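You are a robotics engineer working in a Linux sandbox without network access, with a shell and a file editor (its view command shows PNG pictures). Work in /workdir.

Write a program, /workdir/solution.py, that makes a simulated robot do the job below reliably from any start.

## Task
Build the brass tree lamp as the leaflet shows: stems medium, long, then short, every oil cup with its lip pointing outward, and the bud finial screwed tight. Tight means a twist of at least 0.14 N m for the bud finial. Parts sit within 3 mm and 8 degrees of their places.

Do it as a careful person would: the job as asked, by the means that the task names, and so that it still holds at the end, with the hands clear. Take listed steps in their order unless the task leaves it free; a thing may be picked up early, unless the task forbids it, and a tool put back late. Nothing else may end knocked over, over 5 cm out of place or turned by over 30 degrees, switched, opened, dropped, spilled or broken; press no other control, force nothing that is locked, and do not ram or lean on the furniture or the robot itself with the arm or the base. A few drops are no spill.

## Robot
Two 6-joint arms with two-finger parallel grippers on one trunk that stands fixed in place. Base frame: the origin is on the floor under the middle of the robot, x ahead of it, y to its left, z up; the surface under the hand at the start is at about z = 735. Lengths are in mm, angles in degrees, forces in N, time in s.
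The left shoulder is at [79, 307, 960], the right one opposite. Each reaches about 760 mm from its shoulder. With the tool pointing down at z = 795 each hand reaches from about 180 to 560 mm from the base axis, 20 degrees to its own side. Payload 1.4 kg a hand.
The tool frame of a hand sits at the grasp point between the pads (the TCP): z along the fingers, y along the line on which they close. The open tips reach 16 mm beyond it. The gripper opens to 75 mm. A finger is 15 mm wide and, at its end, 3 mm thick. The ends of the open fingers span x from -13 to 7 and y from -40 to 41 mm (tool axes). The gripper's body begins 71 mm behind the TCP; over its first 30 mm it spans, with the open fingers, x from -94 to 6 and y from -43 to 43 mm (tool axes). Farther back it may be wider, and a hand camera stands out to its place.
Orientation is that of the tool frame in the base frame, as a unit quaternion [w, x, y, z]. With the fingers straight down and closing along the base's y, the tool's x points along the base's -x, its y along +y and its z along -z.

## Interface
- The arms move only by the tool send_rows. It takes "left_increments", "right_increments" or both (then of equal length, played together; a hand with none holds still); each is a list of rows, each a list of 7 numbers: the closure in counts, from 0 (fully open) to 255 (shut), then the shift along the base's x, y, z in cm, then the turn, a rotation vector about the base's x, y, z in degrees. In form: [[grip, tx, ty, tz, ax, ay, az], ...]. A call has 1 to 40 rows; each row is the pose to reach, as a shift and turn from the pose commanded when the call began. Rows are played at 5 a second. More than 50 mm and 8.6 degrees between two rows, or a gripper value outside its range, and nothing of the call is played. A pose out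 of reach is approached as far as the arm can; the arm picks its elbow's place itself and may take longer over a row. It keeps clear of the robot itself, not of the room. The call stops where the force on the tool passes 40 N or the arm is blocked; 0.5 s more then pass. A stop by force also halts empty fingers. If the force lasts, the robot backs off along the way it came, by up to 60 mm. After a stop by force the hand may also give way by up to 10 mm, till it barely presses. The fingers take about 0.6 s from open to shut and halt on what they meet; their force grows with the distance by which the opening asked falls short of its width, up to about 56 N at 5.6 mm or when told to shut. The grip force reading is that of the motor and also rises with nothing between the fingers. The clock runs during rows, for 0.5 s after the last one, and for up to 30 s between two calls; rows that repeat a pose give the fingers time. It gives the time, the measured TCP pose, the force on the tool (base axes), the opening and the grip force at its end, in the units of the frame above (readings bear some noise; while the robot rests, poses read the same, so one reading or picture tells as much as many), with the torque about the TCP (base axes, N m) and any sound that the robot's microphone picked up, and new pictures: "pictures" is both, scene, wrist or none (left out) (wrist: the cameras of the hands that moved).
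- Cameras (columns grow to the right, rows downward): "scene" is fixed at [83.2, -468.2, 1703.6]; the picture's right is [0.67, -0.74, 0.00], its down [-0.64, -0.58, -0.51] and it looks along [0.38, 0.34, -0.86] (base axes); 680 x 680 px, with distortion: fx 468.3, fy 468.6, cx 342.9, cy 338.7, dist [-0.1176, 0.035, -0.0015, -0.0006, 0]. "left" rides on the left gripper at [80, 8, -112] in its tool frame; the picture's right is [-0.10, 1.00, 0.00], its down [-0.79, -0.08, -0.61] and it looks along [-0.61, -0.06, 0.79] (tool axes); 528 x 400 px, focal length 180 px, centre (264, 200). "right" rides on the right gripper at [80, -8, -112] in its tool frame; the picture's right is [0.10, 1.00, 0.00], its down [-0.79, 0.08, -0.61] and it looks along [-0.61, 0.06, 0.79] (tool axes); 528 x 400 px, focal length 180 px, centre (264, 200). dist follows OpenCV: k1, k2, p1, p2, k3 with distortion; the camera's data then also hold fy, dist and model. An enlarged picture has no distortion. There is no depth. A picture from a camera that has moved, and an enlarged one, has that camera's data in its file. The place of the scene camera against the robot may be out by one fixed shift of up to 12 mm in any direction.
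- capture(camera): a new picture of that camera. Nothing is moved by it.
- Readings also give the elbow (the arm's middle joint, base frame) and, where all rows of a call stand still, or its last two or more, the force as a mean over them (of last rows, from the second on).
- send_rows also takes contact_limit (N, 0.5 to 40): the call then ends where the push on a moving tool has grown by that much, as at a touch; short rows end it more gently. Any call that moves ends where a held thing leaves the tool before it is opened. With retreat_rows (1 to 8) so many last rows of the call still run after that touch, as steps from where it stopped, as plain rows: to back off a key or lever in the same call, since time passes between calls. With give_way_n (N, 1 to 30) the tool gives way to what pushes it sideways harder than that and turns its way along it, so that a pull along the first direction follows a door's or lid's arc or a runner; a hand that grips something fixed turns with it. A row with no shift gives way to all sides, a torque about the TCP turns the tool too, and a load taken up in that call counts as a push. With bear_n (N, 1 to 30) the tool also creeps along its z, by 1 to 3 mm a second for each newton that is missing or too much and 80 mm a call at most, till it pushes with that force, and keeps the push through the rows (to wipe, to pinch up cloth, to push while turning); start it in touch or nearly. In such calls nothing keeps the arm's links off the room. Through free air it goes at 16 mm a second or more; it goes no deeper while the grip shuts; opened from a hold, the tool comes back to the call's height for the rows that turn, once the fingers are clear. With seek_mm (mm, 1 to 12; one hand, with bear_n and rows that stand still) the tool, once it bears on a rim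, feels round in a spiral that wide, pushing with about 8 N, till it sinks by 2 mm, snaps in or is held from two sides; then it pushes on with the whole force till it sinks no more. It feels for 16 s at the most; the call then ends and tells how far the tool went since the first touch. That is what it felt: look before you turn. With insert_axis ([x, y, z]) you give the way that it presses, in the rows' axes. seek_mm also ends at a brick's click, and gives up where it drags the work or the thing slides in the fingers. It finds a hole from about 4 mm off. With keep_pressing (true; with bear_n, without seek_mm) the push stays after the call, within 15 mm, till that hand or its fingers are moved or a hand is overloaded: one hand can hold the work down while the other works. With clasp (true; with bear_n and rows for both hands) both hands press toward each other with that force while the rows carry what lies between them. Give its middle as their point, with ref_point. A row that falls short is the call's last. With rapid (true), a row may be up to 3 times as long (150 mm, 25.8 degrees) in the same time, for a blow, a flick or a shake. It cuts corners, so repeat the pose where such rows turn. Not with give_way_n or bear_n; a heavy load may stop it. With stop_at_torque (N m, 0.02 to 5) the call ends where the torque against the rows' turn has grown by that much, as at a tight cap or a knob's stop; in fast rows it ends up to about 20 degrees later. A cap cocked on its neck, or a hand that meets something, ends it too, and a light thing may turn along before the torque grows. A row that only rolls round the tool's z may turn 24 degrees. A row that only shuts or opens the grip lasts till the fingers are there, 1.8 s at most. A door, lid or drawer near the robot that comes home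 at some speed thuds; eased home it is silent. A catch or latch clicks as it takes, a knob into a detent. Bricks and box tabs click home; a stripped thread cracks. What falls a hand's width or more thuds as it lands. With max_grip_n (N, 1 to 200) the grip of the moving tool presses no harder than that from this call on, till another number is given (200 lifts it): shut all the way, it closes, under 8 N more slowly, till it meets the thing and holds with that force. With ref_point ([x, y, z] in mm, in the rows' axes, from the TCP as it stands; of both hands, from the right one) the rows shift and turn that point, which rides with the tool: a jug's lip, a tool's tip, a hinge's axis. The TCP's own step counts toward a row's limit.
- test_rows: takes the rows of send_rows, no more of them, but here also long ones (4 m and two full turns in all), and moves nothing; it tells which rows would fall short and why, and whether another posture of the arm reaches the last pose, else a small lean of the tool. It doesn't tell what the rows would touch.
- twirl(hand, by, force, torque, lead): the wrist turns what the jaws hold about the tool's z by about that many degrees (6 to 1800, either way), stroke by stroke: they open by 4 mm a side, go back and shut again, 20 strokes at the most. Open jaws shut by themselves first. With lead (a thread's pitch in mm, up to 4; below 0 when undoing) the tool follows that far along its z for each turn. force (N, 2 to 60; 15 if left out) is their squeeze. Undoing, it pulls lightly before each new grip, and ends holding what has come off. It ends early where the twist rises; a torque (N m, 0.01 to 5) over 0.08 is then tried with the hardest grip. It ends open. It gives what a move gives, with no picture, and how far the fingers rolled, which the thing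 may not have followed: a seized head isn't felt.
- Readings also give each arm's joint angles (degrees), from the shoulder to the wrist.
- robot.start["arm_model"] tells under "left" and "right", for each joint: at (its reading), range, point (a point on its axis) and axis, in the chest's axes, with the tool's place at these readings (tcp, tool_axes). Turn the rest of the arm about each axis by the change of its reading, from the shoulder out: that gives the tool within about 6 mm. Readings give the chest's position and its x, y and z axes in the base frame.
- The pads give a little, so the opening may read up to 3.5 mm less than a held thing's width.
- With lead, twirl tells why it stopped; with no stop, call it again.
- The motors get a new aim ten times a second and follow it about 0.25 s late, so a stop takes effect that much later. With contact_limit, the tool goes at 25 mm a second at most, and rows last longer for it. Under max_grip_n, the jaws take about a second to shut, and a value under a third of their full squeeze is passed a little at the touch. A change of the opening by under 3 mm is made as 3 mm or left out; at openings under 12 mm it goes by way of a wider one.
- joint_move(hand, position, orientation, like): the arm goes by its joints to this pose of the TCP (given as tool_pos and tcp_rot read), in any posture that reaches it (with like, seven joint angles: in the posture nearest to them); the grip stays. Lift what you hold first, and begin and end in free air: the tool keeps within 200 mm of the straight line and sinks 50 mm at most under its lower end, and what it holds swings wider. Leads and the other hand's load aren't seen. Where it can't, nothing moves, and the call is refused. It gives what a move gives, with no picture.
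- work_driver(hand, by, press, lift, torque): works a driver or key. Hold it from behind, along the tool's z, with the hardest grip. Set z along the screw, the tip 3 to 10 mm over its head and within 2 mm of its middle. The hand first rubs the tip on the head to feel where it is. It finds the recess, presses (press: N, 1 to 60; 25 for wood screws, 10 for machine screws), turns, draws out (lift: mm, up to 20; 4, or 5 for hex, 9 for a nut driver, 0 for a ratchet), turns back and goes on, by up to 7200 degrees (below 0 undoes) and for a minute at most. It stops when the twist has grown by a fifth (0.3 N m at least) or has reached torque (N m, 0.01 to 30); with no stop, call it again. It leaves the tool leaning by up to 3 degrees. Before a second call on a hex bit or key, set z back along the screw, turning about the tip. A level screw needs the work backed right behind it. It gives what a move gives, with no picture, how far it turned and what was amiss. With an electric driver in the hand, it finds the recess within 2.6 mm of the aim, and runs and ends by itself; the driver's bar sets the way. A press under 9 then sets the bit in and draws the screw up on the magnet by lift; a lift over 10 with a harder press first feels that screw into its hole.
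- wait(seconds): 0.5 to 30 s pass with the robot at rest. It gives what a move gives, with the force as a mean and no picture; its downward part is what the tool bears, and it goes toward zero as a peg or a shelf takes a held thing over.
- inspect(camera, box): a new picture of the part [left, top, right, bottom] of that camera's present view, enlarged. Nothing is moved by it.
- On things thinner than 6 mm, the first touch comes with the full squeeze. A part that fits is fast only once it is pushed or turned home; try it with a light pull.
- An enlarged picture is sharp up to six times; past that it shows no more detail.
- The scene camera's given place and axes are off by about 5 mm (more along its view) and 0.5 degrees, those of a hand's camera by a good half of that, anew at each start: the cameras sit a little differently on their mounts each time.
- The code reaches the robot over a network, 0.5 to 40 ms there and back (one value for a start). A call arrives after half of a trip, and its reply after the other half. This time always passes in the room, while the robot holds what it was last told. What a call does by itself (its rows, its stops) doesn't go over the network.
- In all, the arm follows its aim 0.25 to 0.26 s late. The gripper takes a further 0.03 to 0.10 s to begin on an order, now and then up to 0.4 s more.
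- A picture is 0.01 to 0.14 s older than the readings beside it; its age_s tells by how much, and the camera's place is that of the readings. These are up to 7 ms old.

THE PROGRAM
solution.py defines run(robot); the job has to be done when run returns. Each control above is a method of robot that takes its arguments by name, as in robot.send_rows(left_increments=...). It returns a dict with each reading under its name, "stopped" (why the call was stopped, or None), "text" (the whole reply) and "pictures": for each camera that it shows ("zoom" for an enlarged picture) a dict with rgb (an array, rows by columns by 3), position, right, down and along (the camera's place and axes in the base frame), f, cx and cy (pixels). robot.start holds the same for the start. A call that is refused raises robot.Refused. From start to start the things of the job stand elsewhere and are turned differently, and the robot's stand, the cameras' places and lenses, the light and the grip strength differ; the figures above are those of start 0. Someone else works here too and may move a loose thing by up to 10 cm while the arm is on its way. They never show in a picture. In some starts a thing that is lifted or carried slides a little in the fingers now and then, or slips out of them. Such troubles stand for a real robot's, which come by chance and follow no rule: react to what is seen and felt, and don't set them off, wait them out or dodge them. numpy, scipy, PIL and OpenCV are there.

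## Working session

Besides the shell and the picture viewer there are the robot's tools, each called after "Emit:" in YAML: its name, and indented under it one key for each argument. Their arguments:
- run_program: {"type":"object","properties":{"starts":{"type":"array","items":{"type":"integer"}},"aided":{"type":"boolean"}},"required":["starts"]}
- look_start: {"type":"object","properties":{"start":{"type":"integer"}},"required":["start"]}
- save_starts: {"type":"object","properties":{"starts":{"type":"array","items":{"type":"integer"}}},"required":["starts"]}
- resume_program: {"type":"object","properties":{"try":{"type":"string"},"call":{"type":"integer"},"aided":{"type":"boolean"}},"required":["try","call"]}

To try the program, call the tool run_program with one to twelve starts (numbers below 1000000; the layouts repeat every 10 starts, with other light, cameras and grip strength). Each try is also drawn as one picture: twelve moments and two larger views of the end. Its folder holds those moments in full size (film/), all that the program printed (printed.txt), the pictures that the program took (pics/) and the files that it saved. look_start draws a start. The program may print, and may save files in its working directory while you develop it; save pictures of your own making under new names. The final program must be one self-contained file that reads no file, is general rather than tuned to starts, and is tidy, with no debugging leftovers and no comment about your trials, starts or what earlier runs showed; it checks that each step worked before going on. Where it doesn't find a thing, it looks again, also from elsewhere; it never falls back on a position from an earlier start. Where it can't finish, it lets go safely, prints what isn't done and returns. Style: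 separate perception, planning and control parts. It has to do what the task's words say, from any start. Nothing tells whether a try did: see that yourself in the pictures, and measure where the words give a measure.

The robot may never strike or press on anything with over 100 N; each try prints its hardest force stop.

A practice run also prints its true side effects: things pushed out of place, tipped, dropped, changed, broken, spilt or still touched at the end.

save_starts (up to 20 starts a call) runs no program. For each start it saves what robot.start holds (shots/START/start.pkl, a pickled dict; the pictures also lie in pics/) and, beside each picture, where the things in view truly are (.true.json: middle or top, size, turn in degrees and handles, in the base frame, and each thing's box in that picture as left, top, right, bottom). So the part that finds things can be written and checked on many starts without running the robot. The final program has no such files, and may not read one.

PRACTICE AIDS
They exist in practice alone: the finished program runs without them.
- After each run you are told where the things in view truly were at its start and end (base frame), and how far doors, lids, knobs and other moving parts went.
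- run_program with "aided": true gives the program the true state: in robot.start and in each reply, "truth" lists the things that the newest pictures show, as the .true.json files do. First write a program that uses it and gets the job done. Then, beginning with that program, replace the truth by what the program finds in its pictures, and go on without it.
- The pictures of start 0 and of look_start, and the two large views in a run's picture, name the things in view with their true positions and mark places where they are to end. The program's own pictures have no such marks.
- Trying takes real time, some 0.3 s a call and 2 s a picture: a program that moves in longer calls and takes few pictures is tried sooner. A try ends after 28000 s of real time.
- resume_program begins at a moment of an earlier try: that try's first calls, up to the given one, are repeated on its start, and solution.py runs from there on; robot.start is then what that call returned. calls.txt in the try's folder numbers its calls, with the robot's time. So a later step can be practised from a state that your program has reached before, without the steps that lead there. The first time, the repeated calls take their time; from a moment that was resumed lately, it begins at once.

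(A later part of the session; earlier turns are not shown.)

Emit:
run_program:
  starts: [2000,2101,2202,2303,2404,2505,2606,2707,2808,2909]

```text
start 2000: the program ran to its end; ended at 1133 s after 767 calls; force stops 0; side effects: none; picture: runs/041_start2000/film.png
truly, at the start (base frame, mm): medium lamp stem middle [669.0, -376.0, 757.0], turned -153.0 degrees; four-armed crown middle [520.0, 140.0, 759.0], turned -90.0 degrees; brass oil cup middle [391.0, 344.0, 760.0], turned 2.0 degrees; brass oil cup middle [487.0, 366.0, 760.0], turned 100.0 degrees; brass oil cup middle [561.0, 360.0, 760.0], turned 110.0 degrees; brass oil cup middle [390.0, 212.0, 760.0], turned 175.0 degrees; long lamp stem middle [637.0, -515.0, 750.0], turned 88.0 degrees; three-armed crown middle [428.0, -476.0, 759.0], turned -12.0 degrees; brass oil cup middle [360.0, 303.0, 751.0], turned 46.0 degrees; brass oil cup middle [486.0, 275.0, 760.0], turned -110.0 degrees; brass oil cup middle [563.0, 272.0, 760.0], turned -30.0 degrees; short lamp stem middle [551.0, -473.0, 761.0], turned -163.0 degrees; bud finial middle [672.0, -294.0, 748.0], turned -57.0 degrees; lamp foot middle [478.0, -260.0, 863.0], turned -90.0 degrees; lamp work board middle [488.0, -330.0, 747.0], turned -90.0 degrees; green school t-shirt middle [423.0, 561.0, 769.0], its own corners (two of the hem, then the upper outer ends) [[436.0, 528.0, 745.0], [440.0, 554.0, 740.0], [508.0, 619.0, 740.0], [321.0, 534.0, 740.0]], the middle of its top edge [405.0, 605.0, 741.0], 22% lying open
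truly, at the end (base frame, mm): medium lamp stem middle [477.0, -260.0, 809.0], turned -160.0 degrees; four-armed crown middle [477.0, -261.0, 843.0], turned 179.0 degrees; brass oil cup middle [538.0, -260.0, 932.0], turned 0.0 degrees; brass oil cup middle [416.0, -321.0, 848.0], turned -135.0 degrees; brass oil cup middle [445.0, -207.0, 932.0], turned 119.0 degrees; brass oil cup middle [538.0, -202.0, 848.0], turned 45.0 degrees; long lamp stem middle [477.0, -260.0, 885.0], turned -84.0 degrees; three-armed crown middle [470.0, -248.0, 927.0], turned 30.0 degrees; brass oil cup middle [445.0, -315.0, 932.0], turned -120.0 degrees; brass oil cup middle [417.0, -200.0, 848.0], turned 134.0 degrees; brass oil cup middle [537.0, -322.0, 848.0], turned -48.0 degrees; short lamp stem middle [477.0, -260.0, 953.0], turned -147.0 degrees; bud finial middle [477.0, -260.0, 993.0], turned -51.0 degrees; green school t-shirt middle [423.0, 561.0, 769.0], its own corners (two of the hem, then the upper outer ends) [[436.0, 528.0, 745.0], [440.0, 554.0, 740.0], [508.0, 619.0, 740.0], [321.0, 534.0, 740.0]], the middle of its top edge [405.0, 605.0, 741.0], 22% lying open; washing basket middle [420.0, 555.0, 780.0], turned 0.0 degrees; lamp parts board middle [488.0, 230.0, 741.0], turned -90.0 degrees
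The lamp is built and the finial is tight.

start 2101: the program ran to its end; ended at 1073 s after 735 calls; force stops 0; side effects: none; picture: runs/041_start2101/film.png
truly, at the start (base frame, mm): medium lamp stem middle [626.0, -260.0, 757.0], turned 176.0 degrees; four-armed crown middle [499.0, 242.0, 759.0], turned -90.0 degrees; brass oil cup middle [396.0, 462.0, 760.0], turned 60.0 degrees; brass oil cup middle [467.0, 468.0, 760.0], turned 100.0 degrees; brass oil cup middle [541.0, 463.0, 760.0], turned 110.0 degrees; brass oil cup middle [378.0, 207.0, 760.0], turned 30.0 degrees; long lamp stem middle [516.0, -315.0, 777.0], turned 2.0 degrees; three-armed crown middle [405.0, -378.0, 759.0], turned -77.0 degrees; brass oil cup middle [381.0, 315.0, 760.0], turned 158.0 degrees; brass oil cup middle [378.0, 381.0, 760.0], turned 0.0 degrees; brass oil cup middle [542.0, 374.0, 760.0], turned -30.0 degrees; short lamp stem middle [558.0, -461.0, 751.0], turned -176.0 degrees; bud finial middle [588.0, -143.0, 760.0], turned -126.0 degrees; lamp foot middle [478.0, -160.0, 863.0], turned -90.0 degrees; lamp work board middle [488.0, -230.0, 747.0], turned -90.0 degrees; lamp parts board middle [467.0, 332.0, 741.0], turned -90.0 degrees
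truly, at the end (base frame, mm): medium lamp stem middle [476.0, -160.0, 809.0], turned 167.0 degrees; four-armed crown middle [476.0, -160.0, 843.0], turned -178.0 degrees; brass oil cup middle [538.0, -157.0, 932.0], turned 2.0 degrees; brass oil cup middle [443.0, -108.0, 932.0], turned 121.0 degrees; brass oil cup middle [447.0, -215.0, 932.0], turned -119.0 degrees; brass oil cup middle [535.0, -97.0, 848.0], turned 46.0 degrees; long lamp stem middle [476.0, -160.0, 885.0], turned -35.0 degrees; three-armed crown middle [469.0, -148.0, 927.0], turned 32.0 degrees; brass oil cup middle [413.0, -101.0, 848.0], turned 136.0 degrees; brass oil cup middle [538.0, -218.0, 848.0], turned -46.0 degrees; brass oil cup middle [418.0, -223.0, 848.0], turned -133.0 degrees; short lamp stem middle [476.0, -160.0, 953.0], turned 115.0 degrees; bud finial middle [477.0, -160.0, 993.0], turned -105.0 degrees; lamp parts board middle [467.0, 332.0, 741.0], turned -90.0 degrees; leaflet middle [662.0, 307.0, 882.0], turned -90.0 degrees; lamp work board middle [488.0, -230.0, 747.0], turned -90.0 degrees
The lamp is built and the finial is tight.

start 2202: the program ran to its end; ended at 1312 s after 885 calls; force stops 0; side effects: none; picture: runs/041_start2202/film.png
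truly, at the start (base frame, mm): medium lamp stem middle [627.0, -308.0, 757.0], turned -52.0 degrees; four-armed crown middle [520.0, 90.0, 759.0], turned -90.0 degrees; brass oil cup middle [356.0, 339.0, 747.0], turned 55.0 degrees; brass oil cup middle [445.0, 304.0, 760.0], turned 176.0 degrees; brass oil cup middle [561.0, 310.0, 760.0], turned 110.0 degrees; brass oil cup middle [390.0, 46.0, 760.0], turned -81.0 degrees; long lamp stem middle [493.0, -492.0, 777.0], turned -43.0 degrees; three-armed crown middle [369.0, -536.0, 759.0], turned 159.0 degrees; brass oil cup middle [414.0, 219.0, 760.0], turned -80.0 degrees; brass oil cup middle [486.0, 225.0, 760.0], turned -110.0 degrees; brass oil cup middle [563.0, 222.0, 760.0], turned -30.0 degrees; short lamp stem middle [641.0, -552.0, 751.0], turned -99.0 degrees; bud finial middle [668.0, -220.0, 748.0], turned -67.0 degrees; green school t-shirt middle [423.0, 511.0, 769.0], its own corners (two of the hem, then the upper outer ends) [[436.0, 478.0, 745.0], [440.0, 504.0, 740.0], [508.0, 569.0, 740.0], [321.0, 484.0, 740.0]], the middle of its top edge [405.0, 555.0, 741.0], 22% lying open; washing basket middle [420.0, 505.0, 780.0], turned 0.0 degrees; lamp foot middle [478.0, -310.0, 863.0], turned -90.0 degrees
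truly, at the end (base frame, mm): medium lamp stem middle [477.0, -310.0, 809.0], turned -6.0 degrees; four-armed crown middle [477.0, -310.0, 843.0], turned 180.0 degrees; brass oil cup middle [445.0, -256.0, 932.0], turned 120.0 degrees; brass oil cup middle [446.0, -364.0, 932.0], turned -118.0 degrees; brass oil cup middle [539.0, -308.0, 932.0], turned 1.0 degrees; brass oil cup middle [537.0, -371.0, 848.0], turned -47.0 degrees; long lamp stem middle [477.0, -310.0, 885.0], turned -8.0 degrees; three-armed crown middle [470.0, -322.0, 927.0], turned 151.0 degrees; brass oil cup middle [415.0, -371.0, 848.0], turned -134.0 degrees; brass oil cup middle [537.0, -249.0, 848.0], turned 44.0 degrees; brass oil cup middle [416.0, -249.0, 848.0], turned 134.0 degrees; short lamp stem middle [477.0, -310.0, 953.0], turned 47.0 degrees; bud finial middle [477.0, -310.0, 993.0], turned -50.0 degrees; green school t-shirt middle [423.0, 511.0, 769.0], its own corners (two of the hem, then the upper outer ends) [[436.0, 478.0, 745.0], [440.0, 504.0, 740.0], [508.0, 569.0, 740.0], [321.0, 484.0, 740.0]], the middle of its top edge [405.0, 555.0, 741.0], 22% lying open; washing basket middle [420.0, 505.0, 780.0], turned 0.0 degrees; lamp foot middle [477.0, -310.0, 863.0], turned -90.0 degrees
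Setback in setting a cup on the four-armed crown: the oil cup slipped out of the fingers
Setback in setting a cup on the three-armed crown: the oil cup slipped out of the fingers
Setback in setting a cup on the three-armed crown: the oil cup is not where it was
Setback in setting a cup on the three-armed crown: the oil cup is not where it was
The lamp is built and the finial is tight.

start 2303: the program ran to its end; ended at 1103 s after 748 calls; force stops 0; side effects: none; picture: runs/041_start2303/film.png
truly, at the start (base frame, mm): medium lamp stem middle [622.0, -316.0, 757.0], turned 39.0 degrees; four-armed crown middle [520.0, 90.0, 759.0], turned -90.0 degrees; brass oil cup middle [370.0, 315.0, 760.0], turned -172.0 degrees; brass oil cup middle [455.0, 308.0, 760.0], turned 136.0 degrees; brass oil cup middle [561.0, 310.0, 760.0], turned 110.0 degrees; brass oil cup middle [389.0, 61.0, 760.0], turned 163.0 degrees; long lamp stem middle [592.0, -483.0, 777.0], turned 171.0 degrees; three-armed crown middle [461.0, -531.0, 759.0], turned -69.0 degrees; brass oil cup middle [349.0, 203.0, 747.0], turned -76.0 degrees; brass oil cup middle [469.0, 209.0, 760.0], turned 148.0 degrees; brass oil cup middle [563.0, 222.0, 760.0], turned -30.0 degrees; short lamp stem middle [573.0, -540.0, 761.0], turned -90.0 degrees; bud finial middle [573.0, -220.0, 773.0], turned -90.0 degrees; green school t-shirt middle [423.0, 511.0, 769.0], its own corners (two of the hem, then the upper outer ends) [[436.0, 478.0, 745.0], [440.0, 504.0, 740.0], [508.0, 569.0, 740.0], [321.0, 484.0, 740.0]], the middle of its top edge [405.0, 555.0, 741.0], 22% lying open; washing basket middle [420.0, 505.0, 780.0], turned 0.0 degrees; lamp foot middle [478.0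, -310.0, 863.0], turned -90.0 degrees
truly, at the end (base frame, mm): medium lamp stem middle [478.0, -310.0, 809.0], turned -7.0 degrees; four-armed crown middle [478.0, -310.0, 843.0], turned 179.0 degrees; brass oil cup middle [539.0, -310.0, 932.0], turned 0.0 degrees; brass oil cup middle [538.0, -249.0, 848.0], turned 46.0 degrees; brass oil cup middle [447.0, -256.0, 932.0], turned 120.0 degrees; brass oil cup middle [537.0, -370.0, 848.0], turned -47.0 degrees; long lamp stem middle [478.0, -309.0, 885.0], turned -173.0 degrees; three-armed crown middle [492.0, -309.0, 927.0], turned -90.0 degrees; brass oil cup middle [447.0, -361.0, 932.0], turned -120.0 degrees; brass oil cup middle [417.0, -369.0, 848.0], turned -135.0 degrees; brass oil cup middle [417.0, -249.0, 848.0], turned 135.0 degrees; short lamp stem middle [478.0, -310.0, 953.0], turned -5.0 degrees; bud finial middle [478.0, -310.0, 993.0], turned 60.0 degrees; green school t-shirt middle [423.0, 511.0, 769.0], its own corners (two of the hem, then the upper outer ends) [[436.0, 478.0, 745.0], [440.0, 504.0, 740.0], [508.0, 569.0, 740.0], [321.0, 484.0, 740.0]], the middle of its top edge [405.0, 555.0, 741.0], 22% lying open; washing basket middle [420.0, 505.0, 780.0], turned 0.0 degrees; lamp foot middle [478.0, -310.0, 863.0], turned -90.0 degrees
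Setback in fitting the medium stem: the medium stem needs another grasp
Setback in fitting the four-armed crown: the bud finial is not under the hand
The lamp is built and the finial is tight.

start 2404: the program ran to its end; ended at 1166 s after 785 calls; force stops 0; side effects: none; picture: runs/041_start2404/film.png
truly, at the start (base frame, mm): medium lamp stem middle [637.0, -380.0, 757.0], turned -36.0 degrees; four-armed crown middle [452.0, 62.0, 759.0], turned 97.0 degrees; brass oil cup middle [352.0, 372.0, 747.0], turned -95.0 degrees; brass oil cup middle [487.0, 366.0, 760.0], turned 100.0 degrees; brass oil cup middle [561.0, 360.0, 760.0], turned 110.0 degrees; brass oil cup middle [380.0, 196.0, 760.0], turned 120.0 degrees; long lamp stem middle [560.0, -467.0, 777.0], turned 139.0 degrees; three-armed crown middle [407.0, -448.0, 759.0], turned -179.0 degrees; brass oil cup middle [343.0, 275.0, 747.0], turned 168.0 degrees; brass oil cup middle [486.0, 275.0, 760.0], turned -110.0 degrees; brass oil cup middle [563.0, 272.0, 760.0], turned -30.0 degrees; short lamp stem middle [547.0, -548.0, 751.0], turned 167.0 degrees; bud finial middle [625.0, -298.0, 748.0], turned 122.0 degrees; lamp foot middle [478.0, -260.0, 863.0], turned -90.0 degrees; green school t-shirt middle [423.0, 561.0, 769.0], its own corners (two of the hem, then the upper outer ends) [[436.0, 528.0, 745.0], [440.0, 554.0, 740.0], [508.0, 619.0, 740.0], [321.0, 534.0, 740.0]], the middle of its top edge [405.0, 605.0, 741.0], 22% lying open; washing basket middle [420.0, 555.0, 780.0], turned 0.0 degrees
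truly, at the end (base frame, mm): medium lamp stem middle [478.0, -260.0, 809.0], turned -52.0 degrees; four-armed crown middle [478.0, -260.0, 843.0], turned 88.0 degrees; brass oil cup middle [447.0, -314.0, 932.0], turned -120.0 degrees; brass oil cup middle [420.0, -199.0, 848.0], turned 135.0 degrees; brass oil cup middle [540.0, -259.0, 932.0], turned 0.0 degrees; brass oil cup middle [447.0, -207.0, 932.0], turned 120.0 degrees; long lamp stem middle [477.0, -260.0, 885.0], turned 84.0 degrees; three-armed crown middle [491.0, -260.0, 927.0], turned -90.0 degrees; brass oil cup middle [416.0, -319.0, 848.0], turned -136.0 degrees; brass oil cup middle [538.0, -323.0, 848.0], turned -46.0 degrees; brass oil cup middle [541.0, -200.0, 848.0], turned 47.0 degrees; short lamp stem middle [477.0, -260.0, 953.0], turned 137.0 degrees; bud finial middle [478.0, -260.0, 993.0], turned -55.0 degrees; green school t-shirt middle [424.0, 562.0, 769.0], its own corners (two of the hem, then the upper outer ends) [[437.0, 529.0, 745.0], [440.0, 555.0, 740.0], [509.0, 620.0, 740.0], [322.0, 535.0, 740.0]], the middle of its top edge [405.0, 606.0, 741.0], 22% lying open; washing basket middle [420.0, 556.0, 780.0], turned 0.0 degrees; lamp foot middle [478.0, -260.0, 863.0], turned -90.0 degrees
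Setback in setting a cup on the four-armed crown: the oil cup slipped out of the fingers
Setback in setting a cup on the four-armed crown: the oil cup is not under the hand
The lamp is built and the finial is tight.

start 2505: the program ran to its end; ended at 1110 s after 757 calls; force stops 0; side effects: none; picture: runs/041_start2505/film.png
truly, at the start (base frame, mm): medium lamp stem middle [624.0, -253.0, 757.0], turned 11.0 degrees; four-armed crown middle [520.0, 190.0, 759.0], turned -90.0 degrees; brass oil cup middle [416.0, 410.0, 760.0], turned 60.0 degrees; brass oil cup middle [487.0, 416.0, 760.0], turned 100.0 degrees; brass oil cup middle [561.0, 410.0, 760.0], turned 110.0 degrees; brass oil cup middle [385.0, 154.0, 760.0], turned 43.0 degrees; long lamp stem middle [343.0, -342.0, 750.0], turned -89.0 degrees; three-armed crown middle [482.0, -438.0, 759.0], turned 121.0 degrees; brass oil cup middle [352.0, 319.0, 747.0], turned -95.0 degrees; brass oil cup middle [459.0, 307.0, 760.0], turned 160.0 degrees; brass oil cup middle [563.0, 322.0, 760.0], turned -30.0 degrees; short lamp stem middle [640.0, -457.0, 751.0], turned -78.0 degrees; bud finial middle [586.0, -154.0, 760.0], turned 170.0 degrees; green school t-shirt middle [423.0, 611.0, 769.0], its own corners (two of the hem, then the upper outer ends) [[436.0, 578.0, 745.0], [440.0, 604.0, 740.0], [508.0, 669.0, 740.0], [321.0, 584.0, 740.0]], the middle of its top edge [405.0, 655.0, 741.0], 22% lying open; washing basket middle [420.0, 605.0, 780.0], turned 0.0 degrees; lamp foot middle [478.0, -210.0, 863.0], turned -90.0 degrees
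truly, at the end (base frame, mm): medium lamp stem middle [477.0, -210.0, 809.0], turned 0.0 degrees; four-armed crown middle [477.0, -211.0, 843.0], turned -91.0 degrees; brass oil cup middle [538.0, -208.0, 932.0], turned 1.0 degrees; brass oil cup middle [415.0, -269.0, 848.0], turned -136.0 degrees; brass oil cup middle [447.0, -265.0, 932.0], turned -118.0 degrees; brass oil cup middle [539.0, -151.0, 848.0], turned 43.0 degrees; long lamp stem middle [476.0, -211.0, 885.0], turned -94.0 degrees; three-armed crown middle [470.0, -223.0, 927.0], turned 152.0 degrees; brass oil cup middle [444.0, -159.0, 932.0], turned 121.0 degrees; brass oil cup middle [418.0, -149.0, 848.0], turned 134.0 degrees; brass oil cup middle [537.0, -273.0, 848.0], turned -47.0 degrees; short lamp stem middle [477.0, -211.0, 953.0], turned 81.0 degrees; bud finial middle [477.0, -210.0, 993.0], turned -39.0 degrees; lamp parts board middle [488.0, 280.0, 741.0], turned -90.0 degrees; green school t-shirt middle [423.0, 611.0, 769.0], its own corners (two of the hem, then the upper outer ends) [[436.0, 578.0, 745.0], [440.0, 604.0, 740.0], [508.0, 669.0, 740.0], [321.0, 584.0, 740.0]], the middle of its top edge [405.0, 655.0, 741.0], 22% lying open; washing basket middle [420.0, 605.0, 780.0], turned 0.0 degrees
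Setback in fitting the four-armed crown: the four-armed crown needs another grasp
The lamp is built and the finial is tight.

start 2606: the program ran to its end; ended at 1079 s after 761 calls; force stops 0; side effects: none; picture: runs/041_start2606/film.png
truly, at the start (base frame, mm): medium lamp stem middle [646.0, -322.0, 757.0], turned -5.0 degrees; four-armed crown middle [520.0, 140.0, 759.0], turned -90.0 degrees; brass oil cup middle [406.0, 339.0, 760.0], turned 150.0 degrees; brass oil cup middle [487.0, 366.0, 760.0], turned 100.0 degrees; brass oil cup middle [561.0, 360.0, 760.0], turned 110.0 degrees; brass oil cup middle [393.0, 112.0, 760.0], turned -15.0 degrees; long lamp stem middle [573.0, -425.0, 777.0], turned -90.0 degrees; three-armed crown middle [448.0, -499.0, 759.0], turned -128.0 degrees; brass oil cup middle [400.0, 224.0, 760.0], turned 45.0 degrees; brass oil cup middle [486.0, 275.0, 760.0], turned -110.0 degrees; brass oil cup middle [563.0, 272.0, 760.0], turned -30.0 degrees; short lamp stem middle [573.0, -490.0, 761.0], turned -90.0 degrees; bud finial middle [669.0, -210.0, 748.0], turned -31.0 degrees; lamp foot middle [478.0, -260.0, 863.0], turned -90.0 degrees; green school t-shirt middle [423.0, 561.0, 769.0], its own corners (two of the hem, then the upper outer ends) [[436.0, 528.0, 745.0], [440.0, 554.0, 740.0], [508.0, 619.0, 740.0], [321.0, 534.0, 740.0]], the middle of its top edge [405.0, 605.0, 741.0], 22% lying open; washing basket middle [420.0, 555.0, 780.0], turned 0.0 degrees
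truly, at the end (base frame, mm): medium lamp stem middle [477.0, -260.0, 809.0], turned -19.0 degrees; four-armed crown middle [476.0, -260.0, 843.0], turned -179.0 degrees; brass oil cup middle [415.0, -200.0, 848.0], turned 135.0 degrees; brass oil cup middle [444.0, -207.0, 932.0], turned 121.0 degrees; brass oil cup middle [447.0, -316.0, 932.0], turned -118.0 degrees; brass oil cup middle [536.0, -200.0, 848.0], turned 46.0 degrees; long lamp stem middle [476.0, -260.0, 885.0], turned -59.0 degrees; three-armed crown middle [490.0, -260.0, 927.0], turned -88.0 degrees; brass oil cup middle [416.0, -322.0, 848.0], turned -135.0 degrees; brass oil cup middle [537.0, -258.0, 932.0], turned 1.0 degrees; brass oil cup middle [537.0, -320.0, 848.0], turned -46.0 degrees; short lamp stem middle [477.0, -261.0, 953.0], turned -19.0 degrees; bud finial middle [477.0, -260.0, 993.0], turned -99.0 degrees; green school t-shirt middle [423.0, 561.0, 769.0], its own corners (two of the hem, then the upper outer ends) [[436.0, 528.0, 745.0], [440.0, 554.0, 740.0], [508.0, 619.0, 740.0], [321.0, 534.0, 740.0]], the middle of its top edge [405.0, 605.0, 741.0], 22% lying open; washing basket middle [420.0, 555.0, 780.0], turned 0.0 degrees; lamp foot middle [477.0, -260.0, 863.0], turned -90.0 degrees
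Setback in fitting the bud finial: the bud finial slipped out of the fingers
The lamp is built and the finial is tight.

start 2707: the program ran to its end; ended at 1185 s after 810 calls; force stops 0; side effects: none; picture: runs/041_start2707/film.png
truly, at the start (base frame, mm): medium lamp stem middle [642.0, -250.0, 753.0], turned -125.0 degrees; four-armed crown middle [520.0, 140.0, 759.0], turned -90.0 degrees; brass oil cup middle [416.0, 360.0, 760.0], turned 60.0 degrees; brass oil cup middle [487.0, 366.0, 760.0], turned 100.0 degrees; brass oil cup middle [561.0, 360.0, 760.0], turned 110.0 degrees; brass oil cup middle [398.0, 84.0, 760.0], turned -155.0 degrees; long lamp stem middle [573.0, -425.0, 777.0], turned -90.0 degrees; three-armed crown middle [442.0, -451.0, 759.0], turned -23.0 degrees; brass oil cup middle [349.0, 273.0, 747.0], turned -128.0 degrees; brass oil cup middle [486.0, 275.0, 760.0], turned -110.0 degrees; brass oil cup middle [563.0, 259.0, 760.0], turned -180.0 degrees; short lamp stem middle [342.0, -344.0, 751.0], turned 97.0 degrees; bud finial middle [616.0, -358.0, 752.0], turned 2.0 degrees; lamp foot middle [478.0, -260.0, 863.0], turned -90.0 degrees; green school t-shirt middle [423.0, 561.0, 769.0], its own corners (two of the hem, then the upper outer ends) [[436.0, 528.0, 745.0], [440.0, 554.0, 740.0], [508.0, 619.0, 740.0], [321.0, 534.0, 740.0]], the middle of its top edge [405.0, 605.0, 741.0], 22% lying open; washing basket middle [420.0, 555.0, 780.0], turned 0.0 degrees
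truly, at the end (base frame, mm): medium lamp stem middle [477.0, -260.0, 809.0], turned -163.0 degrees; four-armed crown middle [477.0, -260.0, 843.0], turned -179.0 degrees; brass oil cup middle [538.0, -319.0, 848.0], turned -46.0 degrees; brass oil cup middle [540.0, -259.0, 932.0], turned 2.0 degrees; brass oil cup middle [446.0, -208.0, 932.0], turned 121.0 degrees; brass oil cup middle [537.0, -198.0, 848.0], turned 46.0 degrees; long lamp stem middle [478.0, -260.0, 885.0], turned -58.0 degrees; three-armed crown middle [470.0, -248.0, 927.0], turned 31.0 degrees; brass oil cup middle [448.0, -315.0, 932.0], turned -119.0 degrees; brass oil cup middle [419.0, -321.0, 848.0], turned -131.0 degrees; brass oil cup middle [416.0, -201.0, 848.0], turned 136.0 degrees; short lamp stem middle [477.0, -260.0, 953.0], turned 37.0 degrees; bud finial middle [478.0, -260.0, 993.0], turned -34.0 degrees; green school t-shirt middle [423.0, 561.0, 769.0], its own corners (two of the hem, then the upper outer ends) [[436.0, 528.0, 745.0], [440.0, 554.0, 740.0], [508.0, 619.0, 740.0], [321.0, 534.0, 740.0]], the middle of its top edge [405.0, 605.0, 741.0], 22% lying open; washing basket middle [420.0, 555.0, 780.0], turned 0.0 degrees; lamp foot middle [478.0, -260.0, 863.0], turned -90.0 degrees
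Setback in fitting the four-armed crown: the bud finial needs another grasp
Setback in fitting the three-armed crown: the three-armed crown is not under the hand
The lamp is built and the finial is tight.

start 2808: the program ran to its end; ended at 1154 s after 805 calls; force stops 0; side effects: none; picture: runs/041_start2808/film.png
truly, at the start (base frame, mm): medium lamp stem middle [646.0, -233.0, 753.0], turned 91.0 degrees; four-armed crown middle [516.0, 241.0, 759.0], turned -87.0 degrees; brass oil cup middle [401.0, 456.0, 760.0], turned 63.0 degrees; brass oil cup middle [472.0, 465.0, 760.0], turned 103.0 degrees; brass oil cup middle [546.0, 463.0, 760.0], turned 113.0 degrees; brass oil cup middle [380.0, 192.0, 760.0], turned 157.0 degrees; long lamp stem middle [482.0, -424.0, 777.0], turned 86.0 degrees; three-armed crown middle [451.0, -323.0, 759.0], turned -180.0 degrees; brass oil cup middle [380.0, 330.0, 760.0], turned 51.0 degrees; brass oil cup middle [475.0, 374.0, 760.0], turned -107.0 degrees; brass oil cup middle [552.0, 375.0, 760.0], turned -27.0 degrees; short lamp stem middle [573.0, -390.0, 761.0], turned -90.0 degrees; bud finial middle [654.0, -175.0, 748.0], turned -111.0 degrees; green school t-shirt middle [423.0, 661.0, 769.0], its own corners (two of the hem, then the upper outer ends) [[436.0, 628.0, 745.0], [440.0, 654.0, 740.0], [508.0, 719.0, 740.0], [321.0, 634.0, 740.0]], the middle of its top edge [405.0, 705.0, 741.0], 22% lying open; washing basket middle [420.0, 655.0, 780.0], turned 0.0 degrees; lamp parts board middle [480.0, 329.0, 741.0], turned -87.0 degrees
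truly, at the end (base frame, mm): medium lamp stem middle [478.0, -160.0, 809.0], turned 95.0 degrees; four-armed crown middle [478.0, -161.0, 843.0], turned -91.0 degrees; brass oil cup middle [540.0, -160.0, 932.0], turned -1.0 degrees; brass oil cup middle [448.0, -107.0, 932.0], turned 121.0 degrees; brass oil cup middle [447.0, -213.0, 932.0], turned -120.0 degrees; brass oil cup middle [539.0, -102.0, 848.0], turned 44.0 degrees; long lamp stem middle [478.0, -161.0, 885.0], turned 116.0 degrees; three-armed crown middle [471.0, -173.0, 927.0], turned 150.0 degrees; brass oil cup middle [538.0, -222.0, 848.0], turned -48.0 degrees; brass oil cup middle [419.0, -99.0, 848.0], turned 134.0 degrees; brass oil cup middle [416.0, -220.0, 848.0], turned -136.0 degrees; short lamp stem middle [478.0, -161.0, 953.0], turned -19.0 degrees; bud finial middle [479.0, -161.0, 993.0], turned 57.0 degrees; lamp parts board middle [480.0, 329.0, 741.0], turned -87.0 degrees; leaflet middle [668.0, 320.0, 882.0], turned -90.0 degrees; lamp work board middle [488.0, -230.0, 747.0], turned -90.0 degrees
Setback in fitting the four-armed crown: the four-armed crown needs another grasp
The lamp is built and the finial is tight.

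start 2909: the program ran to its end; ended at 1074 s after 727 calls; force stops 0; side effects: none; picture: runs/041_start2909/film.png
truly, at the start (base frame, mm): medium lamp stem middle [592.0, -255.0, 769.0], turned 125.0 degrees; four-armed crown middle [520.0, 140.0, 759.0], turned -90.0 degrees; brass oil cup middle [416.0, 360.0, 760.0], turned 60.0 degrees; brass oil cup middle [487.0, 366.0, 760.0], turned 100.0 degrees; brass oil cup middle [561.0, 360.0, 760.0], turned 110.0 degrees; brass oil cup middle [391.0, 161.0, 760.0], turned -54.0 degrees; long lamp stem middle [563.0, -398.0, 777.0], turned -7.0 degrees; three-armed crown middle [413.0, -466.0, 759.0], turned 105.0 degrees; brass oil cup middle [351.0, 256.0, 747.0], turned -110.0 degrees; brass oil cup middle [486.0, 275.0, 760.0], turned -110.0 degrees; brass oil cup middle [563.0, 272.0, 760.0], turned -30.0 degrees; short lamp stem middle [594.0, -514.0, 761.0], turned -29.0 degrees; bud finial middle [655.0, -313.0, 748.0], turned 156.0 degrees; lamp foot middle [478.0, -260.0, 863.0], turned -90.0 degrees; lamp work board middle [488.0, -330.0, 747.0], turned -90.0 degrees; lamp parts board middle [488.0, 230.0, 741.0], turned -90.0 degrees
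truly, at the end (base frame, mm): medium lamp stem middle [478.0, -261.0, 809.0], turned 174.0 degrees; four-armed crown middle [478.0, -261.0, 843.0], turned -179.0 degrees; brass oil cup middle [539.0, -261.0, 932.0], turned 0.0 degrees; brass oil cup middle [417.0, -322.0, 848.0], turned -134.0 degrees; brass oil cup middle [446.0, -314.0, 932.0], turned -120.0 degrees; brass oil cup middle [537.0, -199.0, 848.0], turned 47.0 degrees; long lamp stem middle [478.0, -261.0, 885.0], turned -64.0 degrees; three-armed crown middle [471.0, -273.0, 927.0], turned 150.0 degrees; brass oil cup middle [447.0, -207.0, 932.0], turned 120.0 degrees; brass oil cup middle [417.0, -202.0, 848.0], turned 135.0 degrees; brass oil cup middle [539.0, -322.0, 848.0], turned -47.0 degrees; short lamp stem middle [478.0, -261.0, 953.0], turned 53.0 degrees; bud finial middle [478.0, -261.0, 993.0], turned -10.0 degrees; green school t-shirt middle [423.0, 561.0, 769.0], its own corners (two of the hem, then the upper outer ends) [[436.0, 528.0, 745.0], [440.0, 554.0, 740.0], [508.0, 619.0, 740.0], [321.0, 534.0, 740.0]], the middle of its top edge [405.0, 605.0, 741.0], 22% lying open; washing basket middle [420.0, 555.0, 780.0], turned 0.0 degrees; lamp foot middle [478.0, -261.0, 863.0], turned -90.0 degrees
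The lamp is built and the finial is tight.
```

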